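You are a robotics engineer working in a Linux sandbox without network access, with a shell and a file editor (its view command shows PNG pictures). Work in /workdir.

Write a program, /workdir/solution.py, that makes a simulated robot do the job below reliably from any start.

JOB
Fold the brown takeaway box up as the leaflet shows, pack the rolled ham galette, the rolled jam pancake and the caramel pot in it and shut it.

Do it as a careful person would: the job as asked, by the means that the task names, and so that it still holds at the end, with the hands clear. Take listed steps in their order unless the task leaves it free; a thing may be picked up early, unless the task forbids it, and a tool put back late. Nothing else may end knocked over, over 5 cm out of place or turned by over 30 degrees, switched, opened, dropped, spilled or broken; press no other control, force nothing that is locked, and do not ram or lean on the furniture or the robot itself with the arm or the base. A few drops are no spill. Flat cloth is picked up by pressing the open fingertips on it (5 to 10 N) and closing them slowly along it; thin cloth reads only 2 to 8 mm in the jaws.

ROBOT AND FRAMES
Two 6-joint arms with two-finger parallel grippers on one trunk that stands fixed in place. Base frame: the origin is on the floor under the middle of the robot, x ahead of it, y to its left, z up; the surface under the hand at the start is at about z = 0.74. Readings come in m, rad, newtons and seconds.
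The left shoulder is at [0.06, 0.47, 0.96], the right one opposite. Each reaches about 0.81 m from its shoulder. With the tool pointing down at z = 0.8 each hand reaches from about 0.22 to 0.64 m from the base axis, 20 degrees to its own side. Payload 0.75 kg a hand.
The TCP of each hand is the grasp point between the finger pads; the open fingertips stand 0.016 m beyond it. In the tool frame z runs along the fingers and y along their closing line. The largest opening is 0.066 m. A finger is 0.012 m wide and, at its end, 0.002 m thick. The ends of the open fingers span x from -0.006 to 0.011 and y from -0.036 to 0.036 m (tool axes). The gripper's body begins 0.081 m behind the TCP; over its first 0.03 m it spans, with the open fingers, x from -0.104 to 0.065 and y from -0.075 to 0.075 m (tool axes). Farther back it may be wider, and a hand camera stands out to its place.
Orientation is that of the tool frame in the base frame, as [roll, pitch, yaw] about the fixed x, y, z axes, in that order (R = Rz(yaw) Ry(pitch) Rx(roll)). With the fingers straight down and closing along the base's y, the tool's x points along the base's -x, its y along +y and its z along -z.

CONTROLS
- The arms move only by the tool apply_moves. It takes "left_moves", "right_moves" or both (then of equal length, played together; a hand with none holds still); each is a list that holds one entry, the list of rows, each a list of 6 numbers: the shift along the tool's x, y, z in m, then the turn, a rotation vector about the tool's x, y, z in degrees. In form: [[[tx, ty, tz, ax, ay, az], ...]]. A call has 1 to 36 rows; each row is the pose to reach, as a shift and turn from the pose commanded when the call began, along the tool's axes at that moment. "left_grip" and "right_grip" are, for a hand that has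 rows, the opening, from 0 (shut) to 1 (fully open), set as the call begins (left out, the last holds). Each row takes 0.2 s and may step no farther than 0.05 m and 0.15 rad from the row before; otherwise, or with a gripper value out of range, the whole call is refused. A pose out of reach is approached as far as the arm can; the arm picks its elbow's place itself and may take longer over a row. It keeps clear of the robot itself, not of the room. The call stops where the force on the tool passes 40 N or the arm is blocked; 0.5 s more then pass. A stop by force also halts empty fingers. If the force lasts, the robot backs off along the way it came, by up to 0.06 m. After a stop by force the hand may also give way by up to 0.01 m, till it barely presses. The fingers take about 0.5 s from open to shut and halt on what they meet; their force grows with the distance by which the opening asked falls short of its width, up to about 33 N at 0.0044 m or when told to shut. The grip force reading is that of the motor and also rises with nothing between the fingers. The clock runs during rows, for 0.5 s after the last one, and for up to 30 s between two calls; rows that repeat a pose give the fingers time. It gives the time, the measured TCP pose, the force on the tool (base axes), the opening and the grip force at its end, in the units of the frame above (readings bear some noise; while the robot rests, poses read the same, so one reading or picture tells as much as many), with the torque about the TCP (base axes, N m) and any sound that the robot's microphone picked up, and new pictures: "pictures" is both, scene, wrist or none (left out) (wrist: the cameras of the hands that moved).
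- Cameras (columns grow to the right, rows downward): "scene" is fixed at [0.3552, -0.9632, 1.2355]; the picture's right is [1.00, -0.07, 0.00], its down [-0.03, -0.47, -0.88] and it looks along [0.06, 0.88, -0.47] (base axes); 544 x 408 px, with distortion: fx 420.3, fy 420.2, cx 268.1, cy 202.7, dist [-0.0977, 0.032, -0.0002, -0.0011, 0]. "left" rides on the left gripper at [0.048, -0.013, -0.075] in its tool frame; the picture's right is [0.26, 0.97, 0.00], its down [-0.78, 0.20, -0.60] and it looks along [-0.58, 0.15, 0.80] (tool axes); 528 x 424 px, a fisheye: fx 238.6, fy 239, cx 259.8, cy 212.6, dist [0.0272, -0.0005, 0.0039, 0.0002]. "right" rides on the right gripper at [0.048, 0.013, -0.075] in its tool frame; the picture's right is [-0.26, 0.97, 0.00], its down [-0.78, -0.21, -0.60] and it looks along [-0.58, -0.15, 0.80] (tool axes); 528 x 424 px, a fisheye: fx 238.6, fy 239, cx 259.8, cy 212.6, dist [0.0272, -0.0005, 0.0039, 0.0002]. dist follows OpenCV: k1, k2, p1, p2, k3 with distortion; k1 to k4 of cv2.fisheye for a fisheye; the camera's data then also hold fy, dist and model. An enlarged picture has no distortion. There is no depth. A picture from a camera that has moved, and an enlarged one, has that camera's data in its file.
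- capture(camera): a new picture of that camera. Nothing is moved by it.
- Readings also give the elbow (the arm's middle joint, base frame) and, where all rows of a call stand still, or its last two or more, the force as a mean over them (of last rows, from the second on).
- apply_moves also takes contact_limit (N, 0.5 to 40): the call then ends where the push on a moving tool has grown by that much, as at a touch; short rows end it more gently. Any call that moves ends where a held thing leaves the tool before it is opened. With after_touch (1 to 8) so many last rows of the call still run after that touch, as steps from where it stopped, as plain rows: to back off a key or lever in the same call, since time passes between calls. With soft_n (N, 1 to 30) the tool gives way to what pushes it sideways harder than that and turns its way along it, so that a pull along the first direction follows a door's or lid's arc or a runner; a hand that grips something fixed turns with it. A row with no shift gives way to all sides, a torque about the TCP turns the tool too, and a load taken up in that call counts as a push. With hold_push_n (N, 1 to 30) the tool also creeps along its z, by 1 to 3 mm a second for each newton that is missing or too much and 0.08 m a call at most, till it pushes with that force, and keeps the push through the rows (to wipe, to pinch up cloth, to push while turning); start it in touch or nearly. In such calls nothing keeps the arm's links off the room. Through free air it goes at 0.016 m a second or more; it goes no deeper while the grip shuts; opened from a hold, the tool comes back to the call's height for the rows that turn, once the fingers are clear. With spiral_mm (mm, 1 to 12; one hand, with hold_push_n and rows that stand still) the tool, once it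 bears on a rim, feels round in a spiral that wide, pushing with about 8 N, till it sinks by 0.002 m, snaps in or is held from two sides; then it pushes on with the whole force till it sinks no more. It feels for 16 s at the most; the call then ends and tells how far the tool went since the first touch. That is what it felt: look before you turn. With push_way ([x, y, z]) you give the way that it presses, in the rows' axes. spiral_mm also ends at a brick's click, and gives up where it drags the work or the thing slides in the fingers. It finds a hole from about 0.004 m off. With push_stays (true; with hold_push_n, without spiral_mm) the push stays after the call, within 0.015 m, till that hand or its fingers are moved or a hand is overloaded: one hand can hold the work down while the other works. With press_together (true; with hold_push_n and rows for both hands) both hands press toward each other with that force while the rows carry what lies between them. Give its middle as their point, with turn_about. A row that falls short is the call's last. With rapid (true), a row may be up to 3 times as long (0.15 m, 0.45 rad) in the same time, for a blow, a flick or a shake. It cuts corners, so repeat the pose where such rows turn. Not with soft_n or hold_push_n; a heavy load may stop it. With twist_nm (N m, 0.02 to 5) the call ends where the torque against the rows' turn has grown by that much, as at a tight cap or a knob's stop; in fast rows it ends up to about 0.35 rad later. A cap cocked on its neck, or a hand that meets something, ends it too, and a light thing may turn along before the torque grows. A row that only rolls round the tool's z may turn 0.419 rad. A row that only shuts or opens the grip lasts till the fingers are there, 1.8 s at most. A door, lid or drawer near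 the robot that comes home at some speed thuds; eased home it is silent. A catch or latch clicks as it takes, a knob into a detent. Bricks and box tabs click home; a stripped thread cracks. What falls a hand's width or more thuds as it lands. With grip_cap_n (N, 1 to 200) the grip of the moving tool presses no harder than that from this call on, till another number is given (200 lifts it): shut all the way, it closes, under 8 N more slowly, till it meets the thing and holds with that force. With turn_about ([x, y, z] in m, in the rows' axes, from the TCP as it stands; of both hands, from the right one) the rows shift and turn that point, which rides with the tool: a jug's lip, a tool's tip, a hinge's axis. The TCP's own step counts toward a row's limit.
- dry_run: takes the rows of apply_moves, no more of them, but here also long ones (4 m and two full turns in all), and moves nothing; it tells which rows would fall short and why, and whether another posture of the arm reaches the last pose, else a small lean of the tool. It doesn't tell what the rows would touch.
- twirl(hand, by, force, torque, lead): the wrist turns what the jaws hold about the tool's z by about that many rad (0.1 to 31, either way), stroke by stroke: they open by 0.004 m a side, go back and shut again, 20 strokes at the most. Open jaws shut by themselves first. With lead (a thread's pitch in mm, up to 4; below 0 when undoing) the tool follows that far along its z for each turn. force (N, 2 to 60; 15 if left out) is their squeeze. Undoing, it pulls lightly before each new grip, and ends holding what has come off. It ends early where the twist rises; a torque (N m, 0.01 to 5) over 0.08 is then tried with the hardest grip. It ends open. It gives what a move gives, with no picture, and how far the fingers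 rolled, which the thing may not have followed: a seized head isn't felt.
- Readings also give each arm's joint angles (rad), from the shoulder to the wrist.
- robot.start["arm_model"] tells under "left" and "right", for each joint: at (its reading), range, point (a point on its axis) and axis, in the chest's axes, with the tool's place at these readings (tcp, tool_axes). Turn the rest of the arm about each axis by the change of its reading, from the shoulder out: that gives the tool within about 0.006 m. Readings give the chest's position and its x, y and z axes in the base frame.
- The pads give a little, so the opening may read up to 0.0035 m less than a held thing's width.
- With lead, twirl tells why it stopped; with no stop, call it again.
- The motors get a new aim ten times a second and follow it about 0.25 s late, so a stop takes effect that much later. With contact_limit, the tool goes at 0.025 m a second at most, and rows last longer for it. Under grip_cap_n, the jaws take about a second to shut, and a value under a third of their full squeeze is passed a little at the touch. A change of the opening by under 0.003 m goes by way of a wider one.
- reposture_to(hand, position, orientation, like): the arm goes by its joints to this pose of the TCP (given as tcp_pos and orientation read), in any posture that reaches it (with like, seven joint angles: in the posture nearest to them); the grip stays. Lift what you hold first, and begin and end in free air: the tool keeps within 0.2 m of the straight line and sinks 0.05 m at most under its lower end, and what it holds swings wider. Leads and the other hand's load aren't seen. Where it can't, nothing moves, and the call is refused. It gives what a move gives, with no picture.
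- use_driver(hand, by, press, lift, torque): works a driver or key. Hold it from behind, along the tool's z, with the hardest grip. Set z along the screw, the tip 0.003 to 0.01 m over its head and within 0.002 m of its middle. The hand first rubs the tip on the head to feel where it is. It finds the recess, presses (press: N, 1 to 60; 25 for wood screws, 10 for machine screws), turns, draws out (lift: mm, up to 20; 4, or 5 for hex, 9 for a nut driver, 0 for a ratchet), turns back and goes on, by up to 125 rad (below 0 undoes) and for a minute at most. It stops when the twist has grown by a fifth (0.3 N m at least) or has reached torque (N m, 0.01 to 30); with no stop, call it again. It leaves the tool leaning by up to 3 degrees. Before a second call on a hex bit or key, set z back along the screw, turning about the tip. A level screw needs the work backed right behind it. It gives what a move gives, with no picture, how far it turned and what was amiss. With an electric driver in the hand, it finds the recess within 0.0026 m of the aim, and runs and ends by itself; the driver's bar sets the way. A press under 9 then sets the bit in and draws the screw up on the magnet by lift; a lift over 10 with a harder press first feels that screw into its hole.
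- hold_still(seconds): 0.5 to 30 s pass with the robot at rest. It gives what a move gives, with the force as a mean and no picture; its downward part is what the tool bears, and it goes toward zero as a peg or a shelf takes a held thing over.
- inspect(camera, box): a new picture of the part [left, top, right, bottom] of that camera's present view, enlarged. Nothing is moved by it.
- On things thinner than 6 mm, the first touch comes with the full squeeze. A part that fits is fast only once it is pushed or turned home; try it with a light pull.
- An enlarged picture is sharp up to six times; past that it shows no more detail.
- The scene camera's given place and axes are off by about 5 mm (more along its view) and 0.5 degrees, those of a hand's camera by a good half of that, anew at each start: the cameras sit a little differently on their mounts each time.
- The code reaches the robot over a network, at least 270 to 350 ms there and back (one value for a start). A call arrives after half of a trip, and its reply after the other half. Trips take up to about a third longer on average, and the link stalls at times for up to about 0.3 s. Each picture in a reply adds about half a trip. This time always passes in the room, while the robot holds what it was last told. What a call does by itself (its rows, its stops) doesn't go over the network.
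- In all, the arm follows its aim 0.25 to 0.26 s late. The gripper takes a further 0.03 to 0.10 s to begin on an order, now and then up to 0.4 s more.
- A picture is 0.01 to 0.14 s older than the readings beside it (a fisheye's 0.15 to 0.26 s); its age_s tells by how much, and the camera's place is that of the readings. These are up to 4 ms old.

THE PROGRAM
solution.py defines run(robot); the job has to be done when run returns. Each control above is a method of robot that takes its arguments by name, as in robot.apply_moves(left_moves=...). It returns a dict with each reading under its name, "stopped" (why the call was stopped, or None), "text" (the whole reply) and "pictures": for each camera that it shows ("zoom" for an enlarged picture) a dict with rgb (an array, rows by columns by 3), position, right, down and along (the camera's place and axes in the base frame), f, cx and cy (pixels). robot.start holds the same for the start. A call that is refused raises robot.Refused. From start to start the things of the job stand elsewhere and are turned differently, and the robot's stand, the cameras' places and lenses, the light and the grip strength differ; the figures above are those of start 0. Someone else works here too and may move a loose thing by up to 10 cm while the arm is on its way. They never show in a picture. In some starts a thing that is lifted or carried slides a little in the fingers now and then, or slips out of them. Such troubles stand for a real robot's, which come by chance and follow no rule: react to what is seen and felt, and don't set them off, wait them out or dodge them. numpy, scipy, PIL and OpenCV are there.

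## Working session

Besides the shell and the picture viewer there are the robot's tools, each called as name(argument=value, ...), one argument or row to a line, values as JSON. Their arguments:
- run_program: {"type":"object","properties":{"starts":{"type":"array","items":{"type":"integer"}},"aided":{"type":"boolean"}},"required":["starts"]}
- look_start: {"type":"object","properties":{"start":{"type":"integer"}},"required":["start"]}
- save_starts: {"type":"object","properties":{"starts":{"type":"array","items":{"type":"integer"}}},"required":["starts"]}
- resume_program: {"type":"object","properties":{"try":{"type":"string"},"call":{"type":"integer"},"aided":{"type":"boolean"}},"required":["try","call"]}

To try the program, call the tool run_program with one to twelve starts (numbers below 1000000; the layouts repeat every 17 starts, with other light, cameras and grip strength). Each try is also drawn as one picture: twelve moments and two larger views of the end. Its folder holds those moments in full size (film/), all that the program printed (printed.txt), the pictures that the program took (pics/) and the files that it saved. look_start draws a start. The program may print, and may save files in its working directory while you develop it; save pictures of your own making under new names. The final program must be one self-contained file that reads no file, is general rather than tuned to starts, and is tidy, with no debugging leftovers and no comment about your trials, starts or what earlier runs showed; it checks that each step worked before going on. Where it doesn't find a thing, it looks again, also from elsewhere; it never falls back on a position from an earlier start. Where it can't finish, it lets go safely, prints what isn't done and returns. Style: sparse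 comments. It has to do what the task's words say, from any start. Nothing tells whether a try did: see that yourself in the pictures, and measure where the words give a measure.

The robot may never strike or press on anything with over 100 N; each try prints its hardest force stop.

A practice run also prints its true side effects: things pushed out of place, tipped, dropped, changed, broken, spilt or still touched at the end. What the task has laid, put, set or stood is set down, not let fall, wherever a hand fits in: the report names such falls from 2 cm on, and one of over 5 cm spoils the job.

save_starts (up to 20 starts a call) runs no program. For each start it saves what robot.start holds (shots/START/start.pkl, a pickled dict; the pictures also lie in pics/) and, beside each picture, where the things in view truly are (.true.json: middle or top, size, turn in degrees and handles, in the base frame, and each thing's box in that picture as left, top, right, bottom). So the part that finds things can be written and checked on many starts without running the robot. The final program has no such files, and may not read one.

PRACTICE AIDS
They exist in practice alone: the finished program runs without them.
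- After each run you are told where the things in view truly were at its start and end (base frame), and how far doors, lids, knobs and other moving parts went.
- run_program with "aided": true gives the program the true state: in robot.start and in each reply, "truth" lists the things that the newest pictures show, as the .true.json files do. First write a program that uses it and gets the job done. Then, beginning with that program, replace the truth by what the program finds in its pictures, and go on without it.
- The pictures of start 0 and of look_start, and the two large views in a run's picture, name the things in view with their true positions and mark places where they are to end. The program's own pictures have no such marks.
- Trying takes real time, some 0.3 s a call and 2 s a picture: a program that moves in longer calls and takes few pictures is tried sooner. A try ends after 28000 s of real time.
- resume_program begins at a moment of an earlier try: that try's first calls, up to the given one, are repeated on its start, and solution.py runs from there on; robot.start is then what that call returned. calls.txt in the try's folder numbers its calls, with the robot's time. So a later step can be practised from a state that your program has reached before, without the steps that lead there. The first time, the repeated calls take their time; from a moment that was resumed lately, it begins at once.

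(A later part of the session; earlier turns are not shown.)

```bash
cd /workdir && cat job.py dev.py exp.py mk.sh o.sh z.sh
```

```text
class Job(Packer):
    def set_up(self):
        self.anchor()
        mosaic = self.find_food(self.survey())
        borne = np.vstack([food_points(*item) for item in self.food.items()])[:, :2]
        # The floor looks like the table top, so the table is trusted only as near to the robot as things lie on it.
        edge = min(borne[:, 0].min(), self.box[0] - 0.115)
        self.table = KDTree(mosaic.xy[mosaic.bare(borne) & (mosaic.xy[..., 0] > edge)])
        room = box_points(self.shape)[..., 0].max()
        self.stations = {1: [0.355, -0.125, 0], -1: [np.clip(room - 0.112, 0.403, 0.425), -0.125, rad(-7)]}

    def make_room(self):
        self.swing({"right": (np.array([0.33, -0.33, TABLE + 0.17]), tool(180, 0, -10))})
        stops = [self.box, self.stations[1], (0.39, -0.14, 0), self.box, self.stations[1], self.stations[-1]]
        card = card_points(0 * self.shape)
        swept = [card @ rz(p[2]).T + p for a, b in zip(stops, stops[1:]) for p in np.linspace(a, b, 8)]
        lane = np.mgrid[0.268:0.32:0.01, 0:0.21:0.01, 0:1].reshape(3, -1).T
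        self.clear_table(KDTree(np.vstack([*swept, lane])[:, :2]))
        self.rise("left", 130)
        self.swing({"left": (np.array([0.36, 0.07, TABLE + 0.16]), tool(0, 0, 12))})

    def repeat(self, action, done, *outcomes, tries=4):
        """Does the action and looks at the box, till it is seen to have worked."""
        for _ in range(tries):
            try:
                action()
            except Stopped as why:
                print("D stop", why)
                self.withdraw()
            self.review(*outcomes)
            if done():
                return
        raise Failed("the card does not stay as folded")

    def hold(self, hand, take, place):
        """Brings the box to a place by one of its walls and presses it down there."""
        if not self.holds(hand):
            take()
        for tolerance in (0.004, 0.015, 0.015):
            if not self.near(place, tolerance):
                self.drag(hand, place)
            self.move({hand: (*self.arms[hand].pose(), -13 * UP)}, wait=1)
            self.locate()
            if self.holds(hand) and self.near(place, 0.015):
                return
        raise Stopped("the box does not follow the hand")

    def hold_side(self, s, *place):
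        self.hold("right", lambda: self.take_side(s), place)

    def hold_front(self, *place):
        self.hold("left", self.take_front, place)

    def fetch_blank(self):
        """Ends with the far back ear pinched and the blank at its station."""
        def reaches(s):
            arm, (p, R, _) = self.arms["right"], self.at((126 * s, -104, 0), tool(180, 5 * s))
            return p[0] > 0.27 and arm.room(arm.solve(p, R)) > 0.1

        self.make_room()
        for _ in range(4):
            if reaches(1):
                break
            if reaches(-1):
                self.pinch_ear(-1)
                self.drag("right", (0.39, -0.14, 0))
                self.let_go("right", 0.052)
            else:
                self.sweep_blank(self.stations[1])
                self.review()
        self.pinch_ear(1)
        self.drag("right", self.stations[1])
        self.locate()
        if not self.near(self.stations[1], 0.03):
            raise Stopped("the blank does not follow the hand")

    def side(self, s):
        station = self.stations[s]

        def start():
            if s > 0:
                self.fetch_blank()
            else:
                if self.box[0] < station[0] - 0.004 or not self.near(station, 0.025):
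                    self.hold_side(1, *station)
                    self.press_floor()
                    self.let_go("right", 0.04)
                    self.stand_by("left")
                # The hand works close to the robot's body here, so a further attempt is made farther out.
                station[0] += 0.005
                self.pinch_ear(s)
            self.start_side(s)

        def fold():
            self.press_floor()
            self.fold_side(s)

        self.repeat(start, lambda: self.angle("side", s) > 15, {("side", s): 25}, tries=6)
        self.repeat(fold, lambda: self.angle("side", s) > 55, {("side", s): 70})

    def front_ear(self, s):
        def fold():
            self.hold_side(-1, 0.365, -0.125, 0)
            self.fold_ear("left", s, 1, tool(0, 0, 38), 147 - 9 * s)

        self.repeat(fold, lambda: self.angle("ear", s, 1) > 50, {("ear", s, 1): 72 - 6 * s})

    def front_wall(self):
        def fold():
            self.hold_side(-1, 0.365, -0.125, 0)
            self.raise_front()

        self.repeat(fold, lambda: self.angle("front") > 28, {"front": 40})

    def inner_wall(self):
        def fold():
            self.hold_side(-1, 0.365, -0.07, 0)
            self.lean_side(-1, 94)
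            self.roll_front()
            self.seat_front()

        sprung = dict(zip(TRAY, (50, 48, 48, 73, 73, 76, 78)))
        self.repeat(fold, lambda: self.angle("front") > 78, dict.fromkeys(TRAY, 90), sprung)
        self.locked = TRAY

    def back_ear(self, s):
        def fold():
            self.hold_front(0.365, -0.03, 0)
            self.fold_ear("right", s, -1, tool(180, 0, -25), 160)

        self.repeat(fold, lambda: self.angle("ear", s, -1) > 60, {("ear", s, -1): 85})

    def back_wall(self):
        def fold():
            self.hold_front(0.365, -0.03, 0)
            self.shape[SLOT["back"]] = 32
            self.raise_back()

        self.repeat(fold, lambda: self.lid_angle() > 22, {"back": 32})

    def wing(self, s):
        def fold():
            self.hold_front(*((0.365, -0.03, 0) if s > 0 else (0.387, -0.03, 0.1)))
            self.fold_wing(s)

        self.repeat(fold, lambda: self.angle("wing", s) > 87, {"back": 38, ("wing", s): 98})

    def tuck(self):
        def fold():
            self.hold_front(0.365, -0.03, 0)
            self.fold_tuck()

        self.repeat(fold, lambda: self.angle("tuck") > 35, {"back": 26, "lid": 8, "tuck": 53})

    def fill(self):
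        if self.holds("left"):
            self.let_go("left", 0.03)
        self.review()
        for _ in range(4):
            for name in FOODS:
                self.pack(name)
            self.follow_box()
            for name in FOODS:
                self.look_again(name)
            if all(map(self.packed, FOODS)):
                return
        raise Failed("the food does not stay in the box")

    def close(self):
        def fold():
            self.hold_front(0.365, -0.03, 0)
            self.shut()

        shut, sprung = ({"back": a, "lid": b, "tuck": c} for a, b, c in ((90, 90, 90), (48, 44, 55)))
        self.repeat(fold, lambda: self.angle("back") + self.angle("lid") > 177, shut, sprung)

    def attempt(self, stage):
        for _ in range(3):
            try:
                return stage()
            except Stopped as why:
                print("D stage stop", why)
                self.withdraw()
        stage()

    def stages(self):
        both = lambda what, step: [(what, lambda s=s: step(s)) for s in (1, -1)]
        return [("finding the box and the food", self.set_up), *both("sides", self.side), *both("front ears", self.front_ear),
                ("front wall", self.front_wall), ("inner wall", self.inner_wall), *both("back ears", self.back_ear),
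                ("back wall", self.back_wall), *both("lid wings", self.wing), ("lid flap", self.tuck),
                ("packing the food", self.fill), ("shutting the lid", self.close)]


def run(robot):
    job = Job(robot)
    stages = job.stages()
    try:
        while stages:
            job.attempt(stages[0][1])
            stages.pop(0)
    except (Failed, robot.Refused) as why:
        print(f"Gave up: {why}. Not done: {', '.join(dict(stages))}.")
        with suppress(robot.Refused):
            job.withdraw()
import pickle, copy, os, re, time, traceback
np.set_printoptions(precision=4,suppress=True,linewidth=170,legacy='1.25')
SHORT={'front wall':'F','wall top':'T','inner wall':'I','right side':'Sn','left side':'Sp','right front ear':'EFn','left front ear':'EFp','back wall':'B','right back ear':'EBn','left back ear':'EBp','lid':'L','right lid wing':'Wn','left lid wing':'Wp','lid flap':'K'}
KEY={'F':'front','T':'rim','I':'inner','B':'back','L':'lid','K':'tuck','Sn':('side',-1),'Sp':('side',1),'Wn':('wing',-1),'Wp':('wing',1),'EFn':('ear',-1,1),'EFp':('ear',1,1),'EBn':('ear',-1,-1),'EBp':('ear',1,-1)}
FOODN={'rolled ham galette':'galette','rolled jam pancake':'pancake','caramel pot':'pot'}
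def angles(r):
    return {SHORT[x['name'][19:]]:round(x['now']) for x in r.get('truth') or [] if x['name'][19:] in SHORT}
def foods(r):
    return {FOODN[x['name']]:(*x['centre'],x['yaw'],x['tilt']) for x in r.get('truth') or [] if x['name'] in FOODN}
def true_box(r):
    T={x['name'][19:]:x for x in r.get('truth') or [] if x['name'].startswith('brown')}
    ref={'':(0,0),'front wall':(0,84),'right side':(-94,0),'left side':(94,0),'back wall':(0,-84)}
    ks=[k for k in ref if k in T]
    if len(ks)<2: return None
    A=np.array([complex(*ref[k]) for k in ks])*1e-3;B=np.array([complex(*T[k]['pivot' if k else 'centre'][:2]) for k in ks])
    a=np.angle(((B-B.mean())*np.conj(A-A.mean())).sum()); c=B.mean()-A.mean()*np.exp(1j*a)
    return np.array([c.real,c.imag,a])
def where(): return '/'.join([f.name for f in traceback.extract_stack() if f.name not in('move','swing','play','run','<module>','settle','where','send','call','go','look','dry','main','rise','locate','mark','seq','<lambda>','<listcomp>','anchor','_run_code','_run_module_as_main')][-2:])
class Dev(Job):
    def __init__(s,robot):
        super().__init__(robot); s.tbox=true_box(robot.start); s.n=0; s.ang=angles(robot.start); s.tfood=foods(robot.start); s.shown={}
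        s.log=[(0,'start',{},robot.start,None,None)]; s.scene=robot.start.get('pictures',{}).get('scene')
    def state(s):
        if DRY: return
        x=copy.deepcopy(({h:a.__dict__ for h,a in s.arms.items()},{k:v for k,v in s.__dict__.items() if k not in('robot','arms','log','reply','scene','views','table')}))
        x[1]['table']=s.__dict__.get('table'); return x
    def call(s,name,**k):
        try: r=super().call(name,**k); s.n+=1
        except Exception as e: print('REFUSED',s.n,name,repr(e)[:200]); raise
        b=true_box(r)
        if b is not None: s.tbox=b
        s.ang.update(angles(r)); s.tfood.update(foods(r))
        s.log.append((s.n,name,k,{a:b for a,b in r.items() if a!='pictures' or name!='inspect'},s.state(),where()))
        for l in r['text'].split('\n'):
            if 'out of reach' in l or not re.match(r'(left|right|chest|time|stops so far|[0-9.]+ times|$|taken|[Aa] new|[Nn]ew pic)',l): print('   >>',s.n,where().split('/')[-1],'held' if 'held thing' in l else l[:100])
        return r
    def play(s,rows,**k):
        n=max(map(len,rows.values())); g=k.get('grip') or {}; m={}
        for i in range(n):
            Q={h:rows[h][min(i,len(rows[h])-1)][0] if h in rows else a.aim for h,a in s.arms.items()}
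            Bs={h:a.balls(Q[h],max(a.width,g.get(h,0))) for h,a in s.arms.items()}
            A,B=Bs.values(); c={'arms':(np.linalg.norm(A[:,None,:3]-B[:,:3],axis=2)-A[:,None,3]-B[:,3]).min()}
            for h in rows:
                A=Bs[h]; c[h[0]+'table']=(A[42:,2]-A[42:,3]).min()-0.743
                c[h[0]+'plat']=(np.hypot(np.maximum(A[:,0]-0.18,0),np.maximum(np.abs(A[:,2]-0.80)-0.03,0))-A[:,3]).min()
                c[h[0]+'room']=s.arms[h].room(Q[h])/4
            m={k_:min(v,m.get(k_,9)) for k_,v in c.items()}
        bad={k_:int(v*1e3) for k_,v in m.items() if v<(0.012 if 'room' not in k_ else 0.03)}
        if bad: print('  !!',s.n+1,where(),bad)
        if DRY and min(v for k_,v in m.items() if 'room' in k_)<0:
            for h in rows: print('     q',h,min((q for q,_ in rows[h]),key=s.arms[h].room).round(2)); s.arms[h].room=lambda q:1
            r=super().play(rows,**k)
            for h in rows: del s.arms[h].room
            return r
        return super().play(rows,**k)
    def resume(s,d,n):
        L=pickle.load(open(f'/workdir/runs/{d}/log.pkl','rb')); e=[x for x in L if x[0]==n][-1]
        [s.arms[h].__dict__.update(e[4][0][h]) for h in HANDS]; s.__dict__.update(e[4][1]); s.log=[L[0]]; s.scene=L[0][3]['pictures']['scene']
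        if DRY: s.robot.r={k:v for k,v in e[3].items() if k!='truth'}
        s.anchor()
    def mark(s,tag,h=None,pt=TIP,at=(0,0,60),rad=0.17):
        if MARK is True or any(m in where() for m in MARK): s.zoom(at,rad,tag=(tag,s.reply[h+'_gripper_width']) if h else tag,h=h,pt=pt)
    def point(s,tag=''):
        s.log.append((s.n,'point',{},{k:v for k,v in s.reply.items() if k!='pictures'},s.state(),tag)); print('=%d'%s.n,tag)
    def save(s): pickle.dump(s.log,open('log.pkl','wb'))
    def tip(s,h,pt=TIP):
        p,R=s.arms[h].pose(); return np.round(rz(s.tbox[2]).T@(p+R@pt-[*s.tbox[:2],0.74])*1e3,1)
    def changed(s):
        o={k:v for k,v in s.ang.items() if abs(v-s.shown.get(k,0))>2}; s.shown.update(o); return ' '.join('%s%d'%kv for kv in o.items())
    def zoom(s,uvz=(0,0,30),rad=0.2,tag='',h=None,pt=TIP):
        if DRY: return
        c=s.scene; d=s.at(uvz,np.eye(3),np.zeros(3))[0]-c['position']; z=d@c['along']
        u=d@c['right']/z*c['f']+c['cx']; v=d@c['down']/z*c['f']+c['cy']; k=rad/z*c['f']
        r=s.call('inspect',camera='scene',box=[int(max(0,u-k)),int(max(0,v-k*.75)),int(min(544,u+k)),int(min(408,v+k*.75))])
        im=r['pictures']['zoom']['rgb'][:,:,::-1].copy(); cv2.putText(im,str(tag),(3,35),0,0.6,(0,255,0),2); cv2.imwrite('z%03d.png'%s.n,im)
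        print('#%d'%s.n,tag,s.changed(),'box',np.round(s.tbox*[1e3,1e3,57.3],1),*((s.tip(h,pt),s.reply[h+'_ft_force']) if h else ()))
    def survey(s):
        v=s.calibration_views() if DRY else super().survey()
        s.gauge()
        for x in v if not DRY else (): x.p,x.R=x.place()
        return v
    def locate(s,*outcomes):
        if DRY:
            for k,a in (outcomes or [{}])[0].items(): s.shape[SLOT[k]]=a
            return
        before=s.shape.copy(); f=None
        try: f=super().locate(*outcomes)
        finally:
            s.log.append((s.n,'locate',dict(hands=HANDS,bent=outcomes,before=before,tbox=s.tbox,ang=dict(s.ang)),{k:v for k,v in s.reply.items() if k!='pictures'},s.state(),where()))
            e=rz(-s.tbox[2])@(s.box-s.tbox)*[1e3,1e3,57.3]; now={**angles(s.log[-3][3]),**angles(s.log[-2][3])}
            off={k:(round(s.shape[SLOT[KEY[k]]]),a) for k,a in now.items() if abs(s.shape[SLOT[KEY[k]]]-a)>(12 if k[0] in 'EIT' else 7)}
            ch=s.changed()
            if ch or off or not f or f.share<0.85 or np.abs(e*[1,1,2.5]).max()>2: print('L%d'%s.n,ch,'@%d %d %.0f'%tuple(s.tbox*[1e3,1e3,57.3]),'e %.0f %.0f %.1f'%tuple(e),'%d %.2f'%(f.hit.sum(),f.share) if f and f.share<0.9 else '' if f else 'LOST',off or '')
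        return f
    def width(s,h):
        if not DRY: return super().width(h)
        w=where()
        return 0.046 if 'pinch' in w else 0.045 if 'carry' in w else 0.0084 if h=='left' else 0.002
    def holds(s,h):
        return super().holds(h) and (not DRY or s.arms[h].tip(s.arms[h].aim)[2]<0.77 and np.abs(s.local(s.arms[h].tip(s.arms[h].aim))).max()>70)
    def find_food(s,views=()):
        if not DRY: return super().find_food(views)
        s.food={k:np.array([f[0],f[1],rad(f[3])]) for k,f in s.tfood.items()}
        class M:
            xy=np.moveaxis(np.mgrid[0.16:0.8:CELL,-0.3:0.56:CELL],0,-1)
            def bare(f): return M.xy[...,1]<s.tbox[1]+0.5
        return M
    def look_again(s,name,*hands):
        if DRY: return True
        r=super().look_again(name,*hands); t=s.tfood[name]; e=s.food[name]-[t[0],t[1],rad(t[3])]
        print('F%d'%s.n,name,'true',np.round(np.array(t)*[1e3,1e3,1e3,1,1]).astype(int),'uv',np.round(rz(-s.tbox[2])[:2,:2]@(t[:2]-s.tbox[:2])*1e3),'err %d %d %d'%(e[0]*1e3,e[1]*1e3,np.degrees(wrap(e[2],np.pi))*(name!='pot')),r); return r
    def carry(s,name,turn,hold,end,height,tilt):
        print('D carry',name,np.round(s.food[name]*[1e3,1e3,57.3]),'->',np.round(end*[1e3,1e3,57.3]),'lean %d off %d'%(np.degrees(np.arccos(-hold[1][2,2])),(hold[0]+hold[1]@TIP)[0]*1e3),'cpu %d'%time.process_time())
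        super().carry(name,turn,hold,end,height,tilt)
    def slide(s,name,place,lift):
        if DRY: return 0
        v=s.look('left'); seen=Mosaic([v],s.shape,place[:2]-0.11,place[:2]+0.11,lift).find(name); t=s.tfood[name]; a=rz(place[2])@U
        s.look=lambda h:v
        try: r=super().slide(name,place,lift)
        finally: del s.look
        print('S%d'%s.n,'seen',None if seen is None else round((seen-place)@a*1e3),'true %.0f z %.0f tilt %d'%((t[:2]-place[:2])@a[:2]*1e3,(t[2]-TABLE-lift)*1e3,t[4])); return r
    def rake(s,name):
        print('D rake',name); super().rake(name)
        if DRY:
            p=s.food[name]; home=(s.arms['left'].shoulder-[*p[:2],0])@rz(p[2]); s.food[name]=p+rz(p[2])@V*np.sign(home[1])*0.012+UP*0.5*np.sign(home[0]*home[1])
    def gauge(s):
        """moves the calibrated frame onto the true one"""
        if DRY: return
        T=rz(s.tbox[2]-s.box[2]); a,b=np.array([*s.box[:2],0]),np.array([*s.tbox[:2],0]); print('gauge',np.round((s.tbox-s.box)*[1e3,1e3,57.3],1))
        for arm in s.arms.values():
            arm.cal[15:]=T@(arm.shoulder+arm.cal[15:]-a)+b-arm.shoulder; arm.cal[12:15]=log(T@rot(arm.cal[12:15]))
        s.box=s.tbox
MARK=();HELP=True
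DRY=bool(os.environ.get('DRY'))
class Fake:
    def __init__(s,n):
        import json
        s.start=pickle.load(open(f'/workdir/shots/{n}/start.pkl','rb')); s.r=dict(s.start)
        s.start['truth']=sum((json.load(open(f'/workdir/shots/{n}/pics/000_{c}.true.json'))['things'] for c in('scene','left','right')),[])
    def __getattr__(s,name):
        def f(**k):
            s.r=dict(s.r,stopped=None,text='time'); s.r['time']+=1+0.2*max(len(k.get(h+'_moves',[[]])[0]) for h in HANDS)
            for h,a in s.b.arms.items():
                p,R=a.chain(a.aim)[:2]; s.r[h+'_tcp_pos']=p; s.r[h+'_orientation']=Rotation.from_matrix(R).as_euler('xyz'); s.r[h+'_gripper_width']=0.045 if k.get('grip_cap_n')==12 else a.width; s.r[h+'_ft_force']=s.r[h+'_ft_torque']=[0,0,0]
            return s.r
        return f
NAMES='set up,far side,near side,far front ear,near front ear,front wall,inner wall,far back ear,near back ear,back wall,far wing,near wing,tuck,fill,close'.split(',')
def seq(b,first='set up',last=''):
    on=False
    for name,(_,f) in zip(NAMES,b.stages()):
        on|=name==first
        if on: b.attempt(f); b.point(name)
        if name==last: break
def dry():
    global search,View
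    View=lambda *a: None
    for n in eval(os.environ['DRY']):
        print('D start',n); r=Fake(n); r.b=b=Dev(r)
        search=lambda *a: np.r_[b.tbox[:2],TABLE,0,0,b.tbox[2],np.zeros(14)]
        go(b); print('D time',round(r.r['time']))
def run(robot):
    b=Dev(robot)
    import contextlib
    with open('out.txt','w',buffering=1) as f, contextlib.redirect_stdout(f):
        try: go(b)
        except Exception as e: print('EXC',b.n,repr(e),[f.name+':'+f.line[:60] for f in traceback.extract_tb(e.__traceback__) if f.name not in('run','move','play','call','_answer','go','send')])
        finally: b.save()
MARK=()
def go(b):
    lay=lambda x,y: np.hypot(b.tbox[0]-x/1e3,b.tbox[1]-y/1e3)<0.004
    walls,reshut,reroll,sweep=lay(387,-111),lay(443,-170),lay(375,-181),lay(398,-173)
    bad={'down'} if reshut else {'changed'} if reroll else set()
    def mark(tag,h=None,*a):
        w=where()
        if 'shut' in w and (walls or reshut) or 'roll_front' in w and reroll: b.zoom(tag=tag,h=h)
        if (tag=='pushed' and reshut or tag=='shut' and 'roll_front' in w and reroll) and bad: bad.clear(); raise Stopped('test')
    b.mark=mark
    seq(b,last='set up')
    if sweep: b.make_room(); b.sweep_blank(b.stations[1]); b.review(); print('D swept',b.tbox)
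    seq(b,'far side','fill')
    if walls:
        for v,l in ((-48,25),(42,5)):
            P=lambda u,z: b.at((u,v,z),tool(0,0,l))
            b.swing({'left':P(0,80)},grip={'left':0}); b.move({'left':P(0,8)},step=0.008,free=True)
            b.move({'left':[P(0,8),P(11,8),P(-11,8),P(0,8),P(0,80)]},grip={'left':OPENING},step=0.004)
        b.review(); [b.look_again(n) for n in FOODS]
    seq(b,'close')
cd /workdir; cat core.py sight.py watch.py steps.py food.py job.py dev.py exp.py > solution.py; DRY="${1:-[12]}" python3 -c "import solution; solution.dry()" 2>&1 | grep -E '!!|   q |Error|Failed|solution.py", line |^D ' | cut -c1-200
for d in /workdir/runs/$1*; do echo $d; grep -v '!!\|^D \[\|held$' $d/out.txt | sed "s/'//g; s/  */ /g; s/\. / /g; s/-0 /0 /g; s/\[[^]]*\]$//" | cut -c1-200 | tail -${2:-500} | sed -z 's/\n=/ =/g'; done
cd /workdir/runs/$1*; python3 /workdir/mont.py /tmp/m.png ${3:-4} ${4:-0.6} $(ls z*.png | tail -${2:-12})
```

```bash
cd /workdir && cat core.py
```

```text
import re
from contextlib import suppress
from itertools import count, islice, product

import cv2
import numpy as np
from scipy.optimize import least_squares
from scipy.spatial import KDTree
from scipy.spatial.transform import Rotation

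HANDS = ("left", "right")
UP = np.array([0.0, 0.0, 1.0])
OPENING = 0.066
TIP = np.array([0.0025, 0.0, 0.016])
STIFFNESS = np.array([350.0, 250.0, 250.0, 80.0, 110.0, 30.0])


class Failed(Exception):
    pass


class Stopped(Failed):
    pass


def unit(v):
    v = np.asarray(v, float)
    return v / np.linalg.norm(v)


def rot(v):
    return cv2.Rodrigues(np.asarray(v, float))[0]


def log(R):
    return Rotation.from_matrix(R).as_rotvec()


def rx(a):
    c, s = np.cos(a), np.sin(a)
    return np.array([[1, 0, 0], [0, c, -s], [0, s, c]])


def ry(a):
    c, s = np.cos(a), np.sin(a)
    return np.array([[c, 0, s], [0, 1, 0], [-s, 0, c]])


def rz(a):
    c, s = np.cos(a), np.sin(a)
    return np.array([[c, -s, 0], [s, c, 0], [0, 0, 1]])


def frame(z, y):
    z = unit(z)
    y = unit(y - z * (z @ y))
    return np.column_stack([np.cross(y, z), y, z])


def read_pose(reply, hand):
    R = Rotation.from_euler("xyz", reply[hand + "_orientation"]).as_matrix()
    return np.array(reply[hand + "_tcp_pos"], float), R


def hand_balls():
    """Spheres (tool frame) that cover the gripper's body, its cameras and the wrist."""
    balls = [(x, y, -93, 14) for x in (-8, 8) for y in range(-63, 64, 18)]
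    balls += [(0, 0, z, 36) for z in range(-125, -215, -25)]
    balls += [(50, y, -82, 18) for y in (-12, 12)]
    balls += [(x, y, -115, 22) for x in (-45, -68, -90) for y in (-6, 6)]
    return np.array(balls) / 1000


def finger_balls():
    """Spheres that cover the finger on the tool's +y, from its pad outward."""
    balls = []
    for back in (6, 14, 24, 36, 50, 66, 82):
        r = min(1.5 + 0.47 * back, 26) / 2
        half = min(5.5 + 0.34 * back, 27)
        balls += [(x + 2.5 * (back < 40), r, 16 - back, r) for x in (r - half, 0, half - r)]
    return np.array(balls) / 1000


BODY, FINGER = hand_balls(), finger_balls()


class Arm:
    """Kinematics, calibration and servo state of one arm."""

    def __init__(self, start, hand):
        model = start["arm_model"][hand]
        P = np.array(model["point"])
        self.hand = hand
        self.shoulder = P[1] + np.round(start["chest position"], 3)
        self.upper = np.linalg.norm(P[3] - P[1])
        self.fore = np.linalg.norm(P[5] - P[3])
        self.tool = np.linalg.norm(model["tcp"] - P[5])
        out = unit((P[5] - P[1]) * [1, 1, 0])
        self.limits = np.delete(model["range"], 2, 0)
        self.bend = np.arctan2((P[3] - P[1]) @ out, (P[3] - P[1])[2]) - model["at"][1]
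        # joint zeros (6), camera mount (6), arm base (6)
        self.cal = np.zeros(18)
        self.bias = np.zeros(6)
        self.grey = None
        self.width = start[hand + "_gripper_width"]
        self.q = self.ik(*read_pose(start, hand))
        self.stay()

    def stay(self):
        self.aim, self.way = self.q, np.zeros(6)
        self.order(self.q, np.zeros(3))

    def chain(self, q):
        A = rz(q[0])
        elbow = self.shoulder + A @ ry(q[1] + self.bend)[:, 2] * self.upper
        F = A @ ry(q[1] + q[2])
        wrist = elbow + F[:, 2] * self.fore
        R = F @ rz(q[3]) @ ry(q[4]) @ rz(q[5])
        return wrist + R[:, 2] * self.tool, R, elbow, wrist

    def ik(self, p, R):
        a, b = self.upper, self.fore
        d = p - R[:, 2] * self.tool - self.shoulder
        drop = np.arccos(d[2] / np.linalg.norm(d))
        L = min(np.linalg.norm(d), a + b - 1e-5)
        upper = drop - np.arccos((a * a + L * L - b * b) / (2 * a * L))
        fore = drop + np.arccos((b * b + L * L - a * a) / (2 * b * L))
        waist = np.arctan2(d[1], d[0])
        M = (rz(waist) @ ry(fore)).T @ R
        return np.array([waist, upper - self.bend, fore - upper + self.bend, np.arctan2(M[1, 2], M[0, 2]),
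                         np.arccos(np.clip(M[2, 2], -1, 1)), np.arctan2(M[2, 1], -M[2, 0])])

    def pose(self, q=None, cal=None):
        """Where the TCP truly is at these joint readings."""
        cal = self.cal if cal is None else cal
        p, R = self.chain((self.q if q is None else q) + cal[:6])[:2]
        B = rot(cal[12:15])
        return B @ (p - self.shoulder) + self.shoulder + cal[15:], B @ R

    def tip(self, q=None):
        p, R = self.pose(q)
        return p + R @ TIP

    def solve(self, p, R):
        B = rot(self.cal[12:15]).T
        return self.ik(B @ (p - self.shoulder - self.cal[15:]) + self.shoulder, B @ R) - self.cal[:6]

    def balls(self, q, width):
        p, R = self.pose(q)
        finger = FINGER + [0, width / 2, 0, 0]
        hand = np.vstack([finger, finger * [1, -1, 1, 1], BODY])
        hand[:, :3] = hand[:, :3] @ R.T + p
        elbow, wrist = self.chain(q + self.cal[:6])[2:]
        return np.vstack([hand, np.column_stack([np.linspace(elbow, wrist, 9), np.full(9, 0.036)])])

    def room(self, q):
        """Least distance of the joints from their limits and from the stretched elbow."""
        return min((q - self.limits[:, 0]).min(), (self.limits[:, 1] - q).min(), q[2] - self.bend - 0.2)

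    def lead(self, q, way):
        """How far the command has to run ahead of the joints against friction, sag and the push."""
        p, R, elbow, wrist = self.chain(q)
        out = rz(q[0])[:, 0]
        e, w, t = ((x - self.shoulder) @ out for x in (elbow, wrist, wrist + 0.07 * R[:, 2]))
        load = 9.8 * np.array([0, 0.91 * e + 0.375 * w + 0.75 * t, 0.375 * (w - e) + 0.75 * (t - e), 0, 0, 0])
        friction = np.array([2, 4.2 + 1.45 * load[1], 7.3, 3.5, 3.5, 3.5])
        side = rz(q[0])[:, 1]
        F = rz(q[0]) @ ry(q[1] + q[2])
        axes = np.array([UP, side, side, F[:, 2], F @ rz(q[3])[:, 1], R[:, 2]])
        levers = p + R @ TIP - np.array([self.shoulder, self.shoulder, elbow, wrist, wrist, wrist])
        give = np.cross(axes, levers) @ self.push / STIFFNESS
        return 1e-3 * (friction * way - 2.8 * load) + self.bias + give

    def order(self, q, push):
        self.way = np.clip(self.way + (q - self.aim) / 0.0015, -1, 1)
        self.aim, self.push = q, push
        self.cmd = self.chain(q + self.lead(q, self.way))[:2]
        return self.cmd


class Hands:
    """Moves both arms along paths of true poses."""

    def __init__(self, robot):
        self.robot = robot
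        self.arms = {h: Arm(robot.start, h) for h in HANDS}
        self.reply = robot.start

    def call(self, name, **args):
        reply = getattr(self.robot, name)(**args)
        if "left_tcp_pos" in reply:
            self.reply = reply
            for hand, arm in self.arms.items():
                arm.q = arm.ik(*read_pose(reply, hand))
        return reply

    def anchor(self):
        """Rows are relative to the robot's last command; at the start and after a stop this makes that command known."""
        for hand, arm in self.arms.items():
            angles = Rotation.from_matrix(arm.cmd[1]).as_euler("xyz")
            try:
                for _ in range(3):
                    if not self.call("reposture_to", hand=hand, position=arm.cmd[0].tolist(), orientation=angles.tolist(),
                                     like=self.reply[hand + "_joint angles"])["stopped"]:
                        break
            except self.robot.Refused:
                arm.cmd = read_pose(self.reply, hand)

    def move(self, paths, step=0.02, turn=0.1, **args):
        """Straight lines through (position, axes[, push]); the hands pass their n-th poses together."""
        paths = {h: p if isinstance(p, list) else [p] for h, p in paths.items()}
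        at = {h: (*a.pose(a.aim), a.push) for h, a in self.arms.items()}
        rows = {h: [] for h in paths}
        for i in range(max(map(len, paths.values()))):
            to = {h: (*p[min(i, len(p) - 1)], np.zeros(3))[:3] for h, p in paths.items()}
            legs = {h: (to[h][0] - at[h][0], log(at[h][1].T @ to[h][1]), to[h][2] - at[h][2]) for h in paths}
            n = max((np.linalg.norm(leg, axis=1) / [step, turn, 6.0]).max() for leg in legs.values())
            n = max(1, int(np.ceil(n - 1e-6)))
            for h, (d, w, df) in legs.items():
                p, R, f = at[h]
                rows[h] += [(self.arms[h].solve(p + d * t, R @ rot(w * t)), f + df * t) for t in np.arange(1, n + 1) / n]
            at = to
        return self.play(rows, **args)

    def swing(self, goals, **args):
        """Straight lines of the fingertips through free air; the wrist turns by its joints."""
        ends = {h: self.arms[h].solve(*g[:2]) for h, g in goals.items()}
        tips = {h: (self.arms[h].tip(self.arms[h].aim), g[0] + g[1] @ TIP) for h, g in goals.items()}
        n = 2 + int(max(max(np.abs(ends[h] - self.arms[h].aim)[[0, 3, 4, 5]].sum() / 0.12,
                            np.linalg.norm(tips[h][1] - tips[h][0]) / 0.03) for h in goals))
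        rows = {h: [] for h in goals}
        for h, (a, b) in tips.items():
            arm = self.arms[h]
            for t in np.append(np.arange(1, n) / n, [1 - 0.3 / n, 1]):
                R = arm.pose(arm.aim + (ends[h] - arm.aim) * t)[1]
                rows[h].append((arm.solve(a + (b - a) * t - R @ TIP, R), np.zeros(3)))
        return self.play(rows, free=True, **args)

    def play(self, rows, wait=0, free=False, grip=None, **args):
        length = max(map(len, rows.values())) + wait
        rows = {h: r + [r[-1]] * (length - len(r)) for h, r in rows.items()}
        for h, r in rows.items():
            if min(self.arms[h].room(q) for q, _ in r) < 0:
                raise Stopped(f"the {h} arm does not reach that far")
        begin = {h: self.arms[h].cmd for h in rows}
        orders = {h: [] for h in rows}
        for i in range(length):
            legs = {}
            for h in rows:
                p0, R0 = self.arms[h].cmd
                p, R = self.arms[h].order(*rows[h][i])
                legs[h] = p0, R0, p - p0, log(R0.T @ R)
            n = 1 + int(max((np.linalg.norm(leg[2:], axis=1) / [0.048, 0.145]).max() for leg in legs.values()))
            for h, (p0, R0, d, w) in legs.items():
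                orders[h] += [(p0 + d * t, R0 @ rot(w * t)) for t in np.arange(1, n + 1) / n]
        for h, width in (grip or {}).items():
            self.arms[h].width = width
            args[h + "_grip"] = float(np.clip(width / OPENING, 0, 1))
        reply = self.send(begin, orders, **args)
        if free:
            for h in rows:
                arm = self.arms[h]
                arm.bias += 0.6 * np.clip(arm.aim - arm.q, -0.012, 0.012)
        return reply

    def send(self, begin, orders, carrying=False, pictures=None, **args):
        """Card that leaves the fingers while it is folded is no reason to stop, unless it was being carried."""
        for calls in count():
            request = dict(args)
            left = max(map(len, orders.values()))
            if pictures and left <= 36:
                request["pictures"] = pictures
            for h, (p0, R0) in begin.items():
                request[h + "_moves"] = [[np.append(R0.T @ (p - p0), np.degrees(log(R0.T @ R))).tolist()
                                          for p, R in orders[h][:36]]]
            reply = self.call("apply_moves", **request)
            stop, done = reply["stopped"], min(left, 36)
            if "out of reach" in reply["text"] or stop and ("held thing" not in stop or carrying or calls > 12):
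                for h in orders:
                    self.arms[h].stay()
                self.anchor()
                raise Stopped(stop or "a pose was out of reach")
            if stop and (row := re.search(r"row (\d+)", stop)):
                done = max(int(row[1]) - 1, 1)
            for h in orders:
                self.arms[h].cmd = orders[h][done - 1]
            if stop:
                self.anchor()
                done -= 1
            if done == left:
                return reply
            begin = {h: self.arms[h].cmd for h in orders}
            orders = {h: rows[done:] for h, rows in orders.items()}

    def width(self, hand):
        return self.reply[hand + "_gripper_width"]
```

```bash
cd /workdir && cat steps.py
```

```text
TRAY = ["front", "rim", "inner", ("side", 1), ("side", -1), ("ear", 1, 1), ("ear", -1, 1)]


class Folder(Watcher):
    def press_floor(self):
        pose = lambda z, force=0: self.at((0, 40, z), tool(20, -15, 40), push=-force * UP)
        self.hover("left", lambda: pose(75), 0)
        self.move({"left": [pose(20), pose(10), pose(5), pose(3, 13)]})

    def sweep_blank(self, goal):
        """Wipes the blank toward a place with the fingertips."""
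        pose = lambda z, force=0: self.at((0, -110, z), tool(180), push=-force * UP)
        self.hover("right", lambda: pose(70), OPENING)
        p, R, push = pose(3, 8)
        way = np.append(goal[:2] - self.box[:2], 0)
        self.move({"right": [pose(20), pose(8), (p, R, push), (p + way, R, push)]}, step=0.008)

    def pinch_ear(self, s):
        """The outer finger shoves the back ear's edge, which puts the inner one over the slit beside the ear."""
        h, width = "right", 0.0482
        outer = finger(tool(180), s * U, width)
        pose = lambda u, z, lean, force=0: self.at((s * (144.5 + u), -104, z), tool(180, s * lean), outer, -force * UP)
        self.hover(h, lambda: pose(0, 70, 2), width)
        self.move({h: [pose(5, z, 5) for z in (25, 15, 10, 7)]}, free=True)
        path = [pose(5, 0.5, 5, 1), pose(-6, 0.5, 6.5, 1), pose(-7, -0.5, 1, 3), pose(-7, -1.5, 0, 4)]
        self.move({h: path}, step=0.002, turn=0.02)
        self.move({h: path[-1]}, grip={h: 0.042}, wait=2)
        self.box += rz(self.box[2]) @ U * (self.local(self.arms[h].tip())[0] - s * 121.5) / 1000
        self.mark("pinch", h)
        if self.width(h) < 0.0438:
            raise Stopped("the ear was missed")

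    def drag(self, hand, goal, lift=0.004):
        p, R = self.arms[hand].pose()
        here = np.array([*self.box[:2], 0])
        path = []
        for t in np.linspace(0, 1, 6):
            x, y, turn = (np.array(goal) - self.box) * t
            path.append((here + [x, y, lift] + rz(turn) @ (p - here), rz(turn) @ R))
        try:
            self.move({hand: path + [(path[-1][0] - lift * UP, path[-1][1])]}, step=0.012, turn=0.06, carrying=True)
        finally:
            end, Q = self.arms[hand].pose()
            turn = log(Q @ R.T)[2]
            self.box = *(end + rz(turn) @ (here - p))[:2], self.box[2] + turn

    def start_side(self, s):
        """Turns the pinched ear about its inner edge, in strokes, which leaves the side wall off the table."""
        h = "right"

        def pose(a, width=0.047, force=4):
            inner = finger(tool(180), -s * U, width)
            return self.at((s * 97.2, -104, -1 + 3 * np.sin(rad(a))), tool(180, -s * a), inner, -force * UP)

        for top in (30, 42):
            if top > 30:
                self.move({h: pose(0, 0.052)}, grip={h: 0.052}, turn=0.14, wait=1)
                self.move({h: pose(0)}, grip={h: 0.041}, wait=1)
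            try:
                self.move({h: [pose(a) for a in np.arange(6, top + 1, 6)]}, turn=0.11)
            except Stopped:
                pass
            self.mark("top", h)
        self.move({h: pose(25, 0.058, 0)}, grip={h: 0.058}, turn=0.14)
        self.rise(h, 70)

    def fold_side(self, s):
        h, v = "right", -30

        def pose(a, force=1.0):
            R = tool(180, -s * np.interp(a, [20, 60, 140], [3, 8, 0]), -25)
            edge, _ = along_chain((s * 94, v, 1.5), s * U, [53], [a])
            face, out = along_chain((s * 94, v, 1.5), s * U, [44], [a])
            p = edge - 9 * UP if a < 90 else face
            return self.at(p + 1.5 * out, R, finger(R, s * U), -out * force * (1 + a / 30))

        p, R, _ = pose(20)
        aside = p + rz(self.box[2]) @ U * s * 0.01
        self.swing({h: (aside + 0.05 * UP, R)}, grip={h: OPENING})
        self.move({h: [(aside, R)] + [pose(a) for a in np.linspace(20, 136, 13)]}, step=0.01, wait=1)
        self.mark("over", h, finger(tool(180), s * U))
        self.move({h: [pose(a, 0) for a in np.linspace(125, 60, 6)]})
        self.rise(h, 75)

    def take_side(self, s, v=0, look=True):
        h = "right"
        pose = lambda u, z, force=0: self.at((s * u, v, z), tool(180, 0, -28), push=-force * UP)
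        if look:
            self.hover(h, lambda: pose(104, 75), 0.05)
        else:
            self.swing({h: pose(104, 75)}, grip={h: 0.05})
        self.move({h: pose(94, 12)}, step=0.012, free=True)
        self.move({h: pose(94, 11)}, grip={h: 0}, wait=4)
        if not self.holds(h):
            raise Stopped("the side wall was missed")

    def lean_side(self, s, angle):
        """Sets the held side wall at this angle and presses the box down by it."""
        v = self.local(self.arms["right"].tip())[1]
        self.move({"right": self.at((s * 94, v, 4), tool(180, s * (90 - angle), -28), push=-10 * UP)}, wait=2)

    def fold_ear(self, hand, s, e, R, end):
        peg = finger(R, s * U)
        hinge = np.array([s * 94, e * 80.7, 40])

        def place(a, r=42):
            way = e * V * np.cos(rad(a)) - s * U * np.sin(rad(a))
            out = s * U * np.cos(rad(a)) + e * V * np.sin(rad(a))
            return hinge + r * way + out * np.interp(a, [-15, 0, 60, 120, 180], [20, 12, 9, 5, 1.5])

        self.swing({hand: self.at(place(-15) + 35 * UP, R, peg)}, grip={hand: OPENING})
        self.move({hand: [self.at(place(a), R, peg) for a in np.linspace(-15, end, 12)]}, step=0.01)
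        self.mark("round", hand, peg)
        self.move({hand: [self.at(place(a), R, peg) for a in np.linspace(end - 15, 60, 5)]})
        self.rise(hand, 75)

    def raise_front(self):
        """The right hand lifts the box, the left one's lower finger gets under the front wall and stands it up."""
        h, u = "left", -72
        holder = self.arms["right"]
        p, Q = holder.pose(holder.aim)

        def pose(v, z, lean, push=(0, 0, 0)):
            R = tool(90, 0, lean)
            return self.at((u, v, z), R, finger(R, V), push)

        def arc(a):
            point, out = along_chain((u, 84, 1.5), V, [45], [a])
            return pose(*(point + 1.5 * out)[1:], np.interp(a, [25, 70], [63, 45]), -4 * out)

        self.swing({h: pose(212, 70, 63)}, grip={h: OPENING})
        self.move({h: pose(212, 14, 63), "right": (p + 0.05 * UP, Q)}, carrying=True)
        self.move({h: pose(132, 6, 63)}, step=0.012)
        self.mark("in", h, finger(tool(90), V))
        self.move({"right": [(p + 0.003 * UP, Q), (p, Q, -12 * UP)]}, step=0.01)
        self.mark("under", h, finger(tool(90), V))
        self.move({h: [arc(a) for a in np.linspace(12, 30, 4)]}, step=0.01)
        self.mark("30", h, finger(tool(90), V))
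        self.move({h: [arc(a) for a in np.linspace(40, 90, 6)]}, step=0.01)
        self.mark("up", h, finger(tool(90), V))
        self.move({h: [pose(105, 42, 45), pose(125, 30, 45), pose(180, 80, 45), pose(215, 80, 45)]})

    def roll_front(self):
        """Rolls the inner wall over the ears; an ear stays under it only while the right hand holds its side upright."""
        h = "left"

        def pose(v, z, lean, width, push=(0, 0, 0)):
            R = tool(90, 0, lean)
            return self.at((8, v, z), R, finger(R, -V, width), push)

        def over(a, lean, width):
            point, out = along_chain((0, 84, 54.8), V, [45], [a])
            return pose(*(point + 1.5 * out)[1:], lean, width, -5 * out)

        self.swing({h: pose(205, 75, 46, 0)}, grip={h: 0})
        self.move({h: [pose(v, z, 46, 0) for v, z in ((198, 36), (165, 42), (140, 58))]}, step=0.012)
        curl = [over(a, 46, 0.058) for a in range(65, 141, 15)]
        self.move({h: [pose(118, 79, 46, 0.058), *curl, over(160, 34, 0.058)]}, grip={h: 0.058}, step=0.008)
        self.move({h: pose(36, 59, 23, 0.054, (0, -1, -6))}, grip={h: 0.054}, step=0.004)
        self.mark("curl", h, finger(tool(90), -V, 0.054))
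        self.let_go("right", 0.04)
        self.mark("alone", h, finger(tool(90), -V, 0.054))
        self.take_side(1, -20, look=False)
        self.lean_side(1, 94)
        self.mark("changed", h, finger(tool(90), -V, 0.054))
        self.lean_side(1, 88)
        for z, lean, width, down in ((41, 10, 47, 6), (28, 3, 39, 5), (20, 0, 31, 4), (14, -2, 22, 4)):
            goal = pose(85.5 - width * np.cos(rad(lean)), z, lean, width / 1000, (0, -1, -down))
            self.move({h: goal}, grip={h: width / 1000}, step=0.005)
            self.mark("roll", h, finger(tool(90), -V, width / 1000))
        for _ in range(3):
            self.move({h: pose(75.5, 12, -2, 0.01, -4 * UP)}, grip={h: 0}, wait=3)
            self.mark("shut", h)
            if self.width(h) < 0.011:
                break
            width = self.width(h) + 0.004
            self.move({h: pose(87 - 1000 * width, 9, -2, width, (0, 3, -7))}, grip={h: width}, wait=1)
        if not 0.006 < self.width(h) < 0.011:
            raise Stopped("the inner wall does not lie against the front wall")

    def seat_front(self):
        """The right hand presses the tabs home, at first while the left one still holds the walls together."""
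        h, R = "right", tool(180, -20, -10)
        pose = lambda v, z, force=0: self.at((-76, v, z), R, push=-force * UP)
        hold = (*self.arms["left"].pose(), -6 * UP)
        self.move({"left": hold}, grip_cap_n=10)
        self.let_go(h, 0.03)
        self.move({h: [self.at((60, -75, 80), tool(180, 0, -28)), pose(-70, 80), pose(30, 75)]}, grip={h: 0}, wait=1)
        for _ in range(3):
            self.locate(dict.fromkeys(TRAY, 90))
            self.move({h: pose(80, 68)}, step=0.008, free=True)
            self.move({h: [pose(80, 62), pose(80, 57, 22)]}, step=0.004, wait=1)
            self.mark("seat", h)
            if self.arms[h].tip()[2] > TABLE + 0.051:
                break
            self.move({h: [pose(70, 68), pose(30, 75)]}, wait=1)
        self.move({"left": hold[:2]}, grip={"left": 0.03}, grip_cap_n=200, wait=2)
        self.mark("seated", h)
        top = lambda z, force=0: self.at((45, 78.5, z), tool(90), push=-force * UP)
        self.move({"left": [top(40), top(72)]})
        self.move({"left": top(68)}, grip={"left": 0}, free=True, wait=2)
        self.move({"left": [top(60), top(56, 14)]}, step=0.004, wait=1)
        self.mark("both", "left")
        self.move({h: [pose(80, 68), pose(-20, 80)], "left": top(68)})

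    def take_front(self):
        h, R = "left", tool(90)
        self.hover(h, lambda: self.at((0, 80.7, 80), R), 0.03)
        self.move({h: self.at((0, 80.7, 14), R)}, step=0.012, free=True)
        self.move({h: self.at((0, 80.7, 13), R)}, grip={h: 0}, wait=4)
        if not 0.006 < self.width(h) < 0.012:
            raise Stopped("the front wall was missed")

    def raise_back(self):
        h, R = "right", tool(90, 0, -45)
        lower = finger(R, -V)
        holder = self.arms["left"]
        p, Q = holder.pose(holder.aim)

        def pose(a):
            point, out = along_chain((0, -84, 1.5), -V, [np.interp(a, [10, 50], [232, 205])], [a])
            return self.at(point + 1.5 * out, R, lower, -out)

        self.swing({h: self.at((0, -360, 60), R, lower)}, grip={h: OPENING})
        self.move({h: self.at((0, -360, 18), R, lower), "left": (p + 0.075 * UP, Q)}, carrying=True)
        self.mark("lifted", h, lower)
        self.move({h: [self.at((0, -315, 18), R, lower), pose(20), pose(25)], "left": [(p + 0.075 * UP, Q), (p + 0.003 * UP, Q), (p, Q, -5 * UP)]}, step=0.012)
        self.mark("under", h, lower)
        self.move({h: [pose(a) for a in np.linspace(35, 98, 7)]})
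        self.mark("up", h, lower)
        self.move({h: [pose(a) for a in np.linspace(85, 30, 6)]})
        self.mark("back", h, lower)
        self.move({h: (pose(30)[0] - 0.07 * pose(30)[1][:, 2], pose(30)[1])})
        self.rise(h, 200)

    def fold_wing(self, s):
        """The fingers twist the wing up like a fork; then the open jaws tip it over and squeeze it onto the lid."""
        h = "right"
        flat = tool(180 + 90 * s, 0, -45)
        d, n = unit(UP - V), unit(UP + V)
        splay = rot(n * s * rad(14))
        sag = 0.5 * np.clip(self.angle("lid"), 0, 30)

        def lid(angle, x, y=0, far=0):
            point, out = along_chain((s * (89.4 + x), -84, 1.5), -V, [173 + far], [angle])
            return point - y * out

        def fork(a, angle=45, far=0, r=26):
            turn = rot(d * s * rad(a))
            return self.at(lid(angle, 0, 0, far) + turn @ (s * r * U), turn @ splay @ flat)

        def jaws(roll, width, angle, x, far=-4):
            pitch = max(angle - 45 - (76 - roll) / 4, 0)
            R = rx(-rad(pitch)) @ rot(n * s * rad(0.28 * roll - 11)) @ rot(d * s * rad(roll - 90)) @ tool(90, 0, -45)
            return self.at(lid(angle, x, -1.5 - 5 * np.cos(rad(roll)), far - sag), R, finger(R, -n, width))

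        rest = self.lid_angle() + 2
        if self.angle("wing", s) < 35:
            self.swing({h: fork(0, rest + 2, 100, 35)}, grip={h: OPENING})
            self.move({h: fork(0, rest)}, free=True)
            self.move({h: fork(0, rest)}, grip={h: 0}, wait=4)
            self.mark("fork", h)
            self.move({h: fork(0)})
            self.move({h: [fork(a) for a in np.linspace(0, 120, 9)]}, grip={h: 0.0035}, turn=0.14)
            self.mark("twisted", h)
            out = [fork(a) for a in (105, 90, 75)] + [fork(75, 42, 50, 45), fork(90, 42, 110, 45)]
            self.move({h: out}, grip={h: 0.012}, turn=0.14)
        else:
            self.swing({h: fork(90, 42, 110, 45)})
        path = [(30, -18, 120), (12, -18, 90), (15, -18, 50), (35, -18, 45), (62, -18, 20), (78, -18), (92, -18)]
        self.move({h: [jaws(26, OPENING, *place) for place in path]}, grip={h: OPENING})
        self.mark("under", h)
        self.move({h: [jaws(28, OPENING, 92, -35), jaws(36, OPENING, 92, -52)]}, step=0.008)
        self.mark("swept", h)
        roll = [jaws(a, width / 1000, 92, x) for a, width, x in ((40, 60, -50), (50, 52, -47), (70, 38, -44), (90, 18, -42))]
        self.move({h: roll}, grip={h: 0}, grip_cap_n=14, turn=0.05, wait=2)
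        self.mark("squeezed", h)
        path = [(88, -30), (88, -30), (70, -10), (50, -10), (35, -10), (30, -10, 100)]
        self.move({h: [jaws(90, OPENING, *place) for place in path]}, grip={h: OPENING}, grip_cap_n=200)
        self.mark("done", h)
        self.rise(h, 200)

    def fold_tuck(self):
        h = "right"

        def pose(lid, a, r=16):
            return self.at(along_chain((0, -84, 1.5), -V, [210, r], [lid, a])[0], tool(90, 0, lid + a - 90))

        rest = self.lid_angle() - 2
        self.swing({h: pose(rest, 0, 75)}, grip={h: OPENING})
        self.move({h: pose(rest, 0)}, free=True)
        self.move({h: pose(rest, 0)}, grip={h: 0}, wait=4)
        self.mark("fork", h)
        self.move({h: [pose(40 - a / 8, a) for a in np.linspace(0, 110, 8)]}, turn=0.14)
        self.mark("twisted", h)
        self.move({h: [pose(30, 90), pose(30, 65), pose(30, 65, 90)]}, grip={h: 0.03}, turn=0.14)
        self.mark("done", h)

    def shut(self):
        """The open right hand rolls the lid over; the left one stops the box from sliding, then tucks the flap in."""
        def corner(lean, v=-85.5, z=40):
            R = tool(90, 0, lean)
            return self.at((0, v, z), R, finger(R, -V), 4 * R[:, 2])

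        def stop(v, z, lean, width, push=(0, 0, 0)):
            R = tool(90, 0, lean)
            return self.at((0, v, z), R, finger(R, V, width), push)

        def flap(v, z, force=0, width=0.035):
            R = tool(90, 0, 60)
            return self.at((0, v, z), R, finger(R, UP, width), -force * V)

        under = [(-300, 50), (-245, 68), (-195, 130), (-140, 130)]
        self.swing({"right": self.at((0, -330, 170), tool(90, 0, -55))}, grip={"right": 0})
        self.move({"right": [self.at((0, v, z), tool(90, 0, -55)) for v, z in under]})
        self.mark("under", "right")
        self.move({"right": [corner(-60, -165, 85), corner(-66, -140, 28), corner(-66, -110, 30), corner(-66)]}, grip={"right": OPENING}, step=0.012)
        self.mark("corner", "right")
        self.move({"left": [stop(86, 14, 0, 0.02), stop(86, 43, 0, 0.02), stop(86, 43, 25, 0.02)]}, grip={"left": 0.02})
        self.move({"left": [stop(86, 43, 55, 0.02)]})
        self.mark("stop", "left")
        self.move({"right": [corner(lean) for lean in np.linspace(-60, -36, 5)]})
        self.mark("half", "right")
        self.move({"left": stop(125, 55, 60, 0.02)})
        self.move({"left": [flap(v, z, 0, OPENING) for v, z in ((125, 120), (125, 160), (87, 160), (87, 135))]}, grip={"left": OPENING})
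        self.move({"left": flap(87, 108, 0, OPENING)}, step=0.006)
        self.mark("over", "left", finger(tool(90), -V))
        self.move({"left": [flap(84, 100, 2), flap(80, 95, 3), flap(76, 86, 5), flap(75, 78, 6)]}, grip={"left": 0.035})
        self.mark("folded", "left", finger(tool(90), -V, 0.035))
        self.move({"left": flap(56, 78, 8)}, step=0.005)
        self.mark("pushed", "left", finger(tool(90), -V, 0.035))
        self.move({"left": flap(56, 61, 8), "right": corner(-25)}, step=0.005)
        self.mark("in", "left", finger(tool(90), -V, 0.035))
        self.move({"left": [flap(62, 62, 6), flap(100, 66)], "right": [corner(-21), corner(-16)]}, step=0.006)
        self.mark("down", "right")
        self.move({"left": [stop(90, 85, 45, 0), stop(60, 80, 40, 0), stop(60, 56, 40, 0, -8 * UP)]}, grip={"left": 0}, step=0.01, wait=1)
        self.mark("pressed", "left")
        self.rise("right", 110)
        self.mark("right off", "left")
        self.rise("left", 110)
        self.mark("shut", "left")
```

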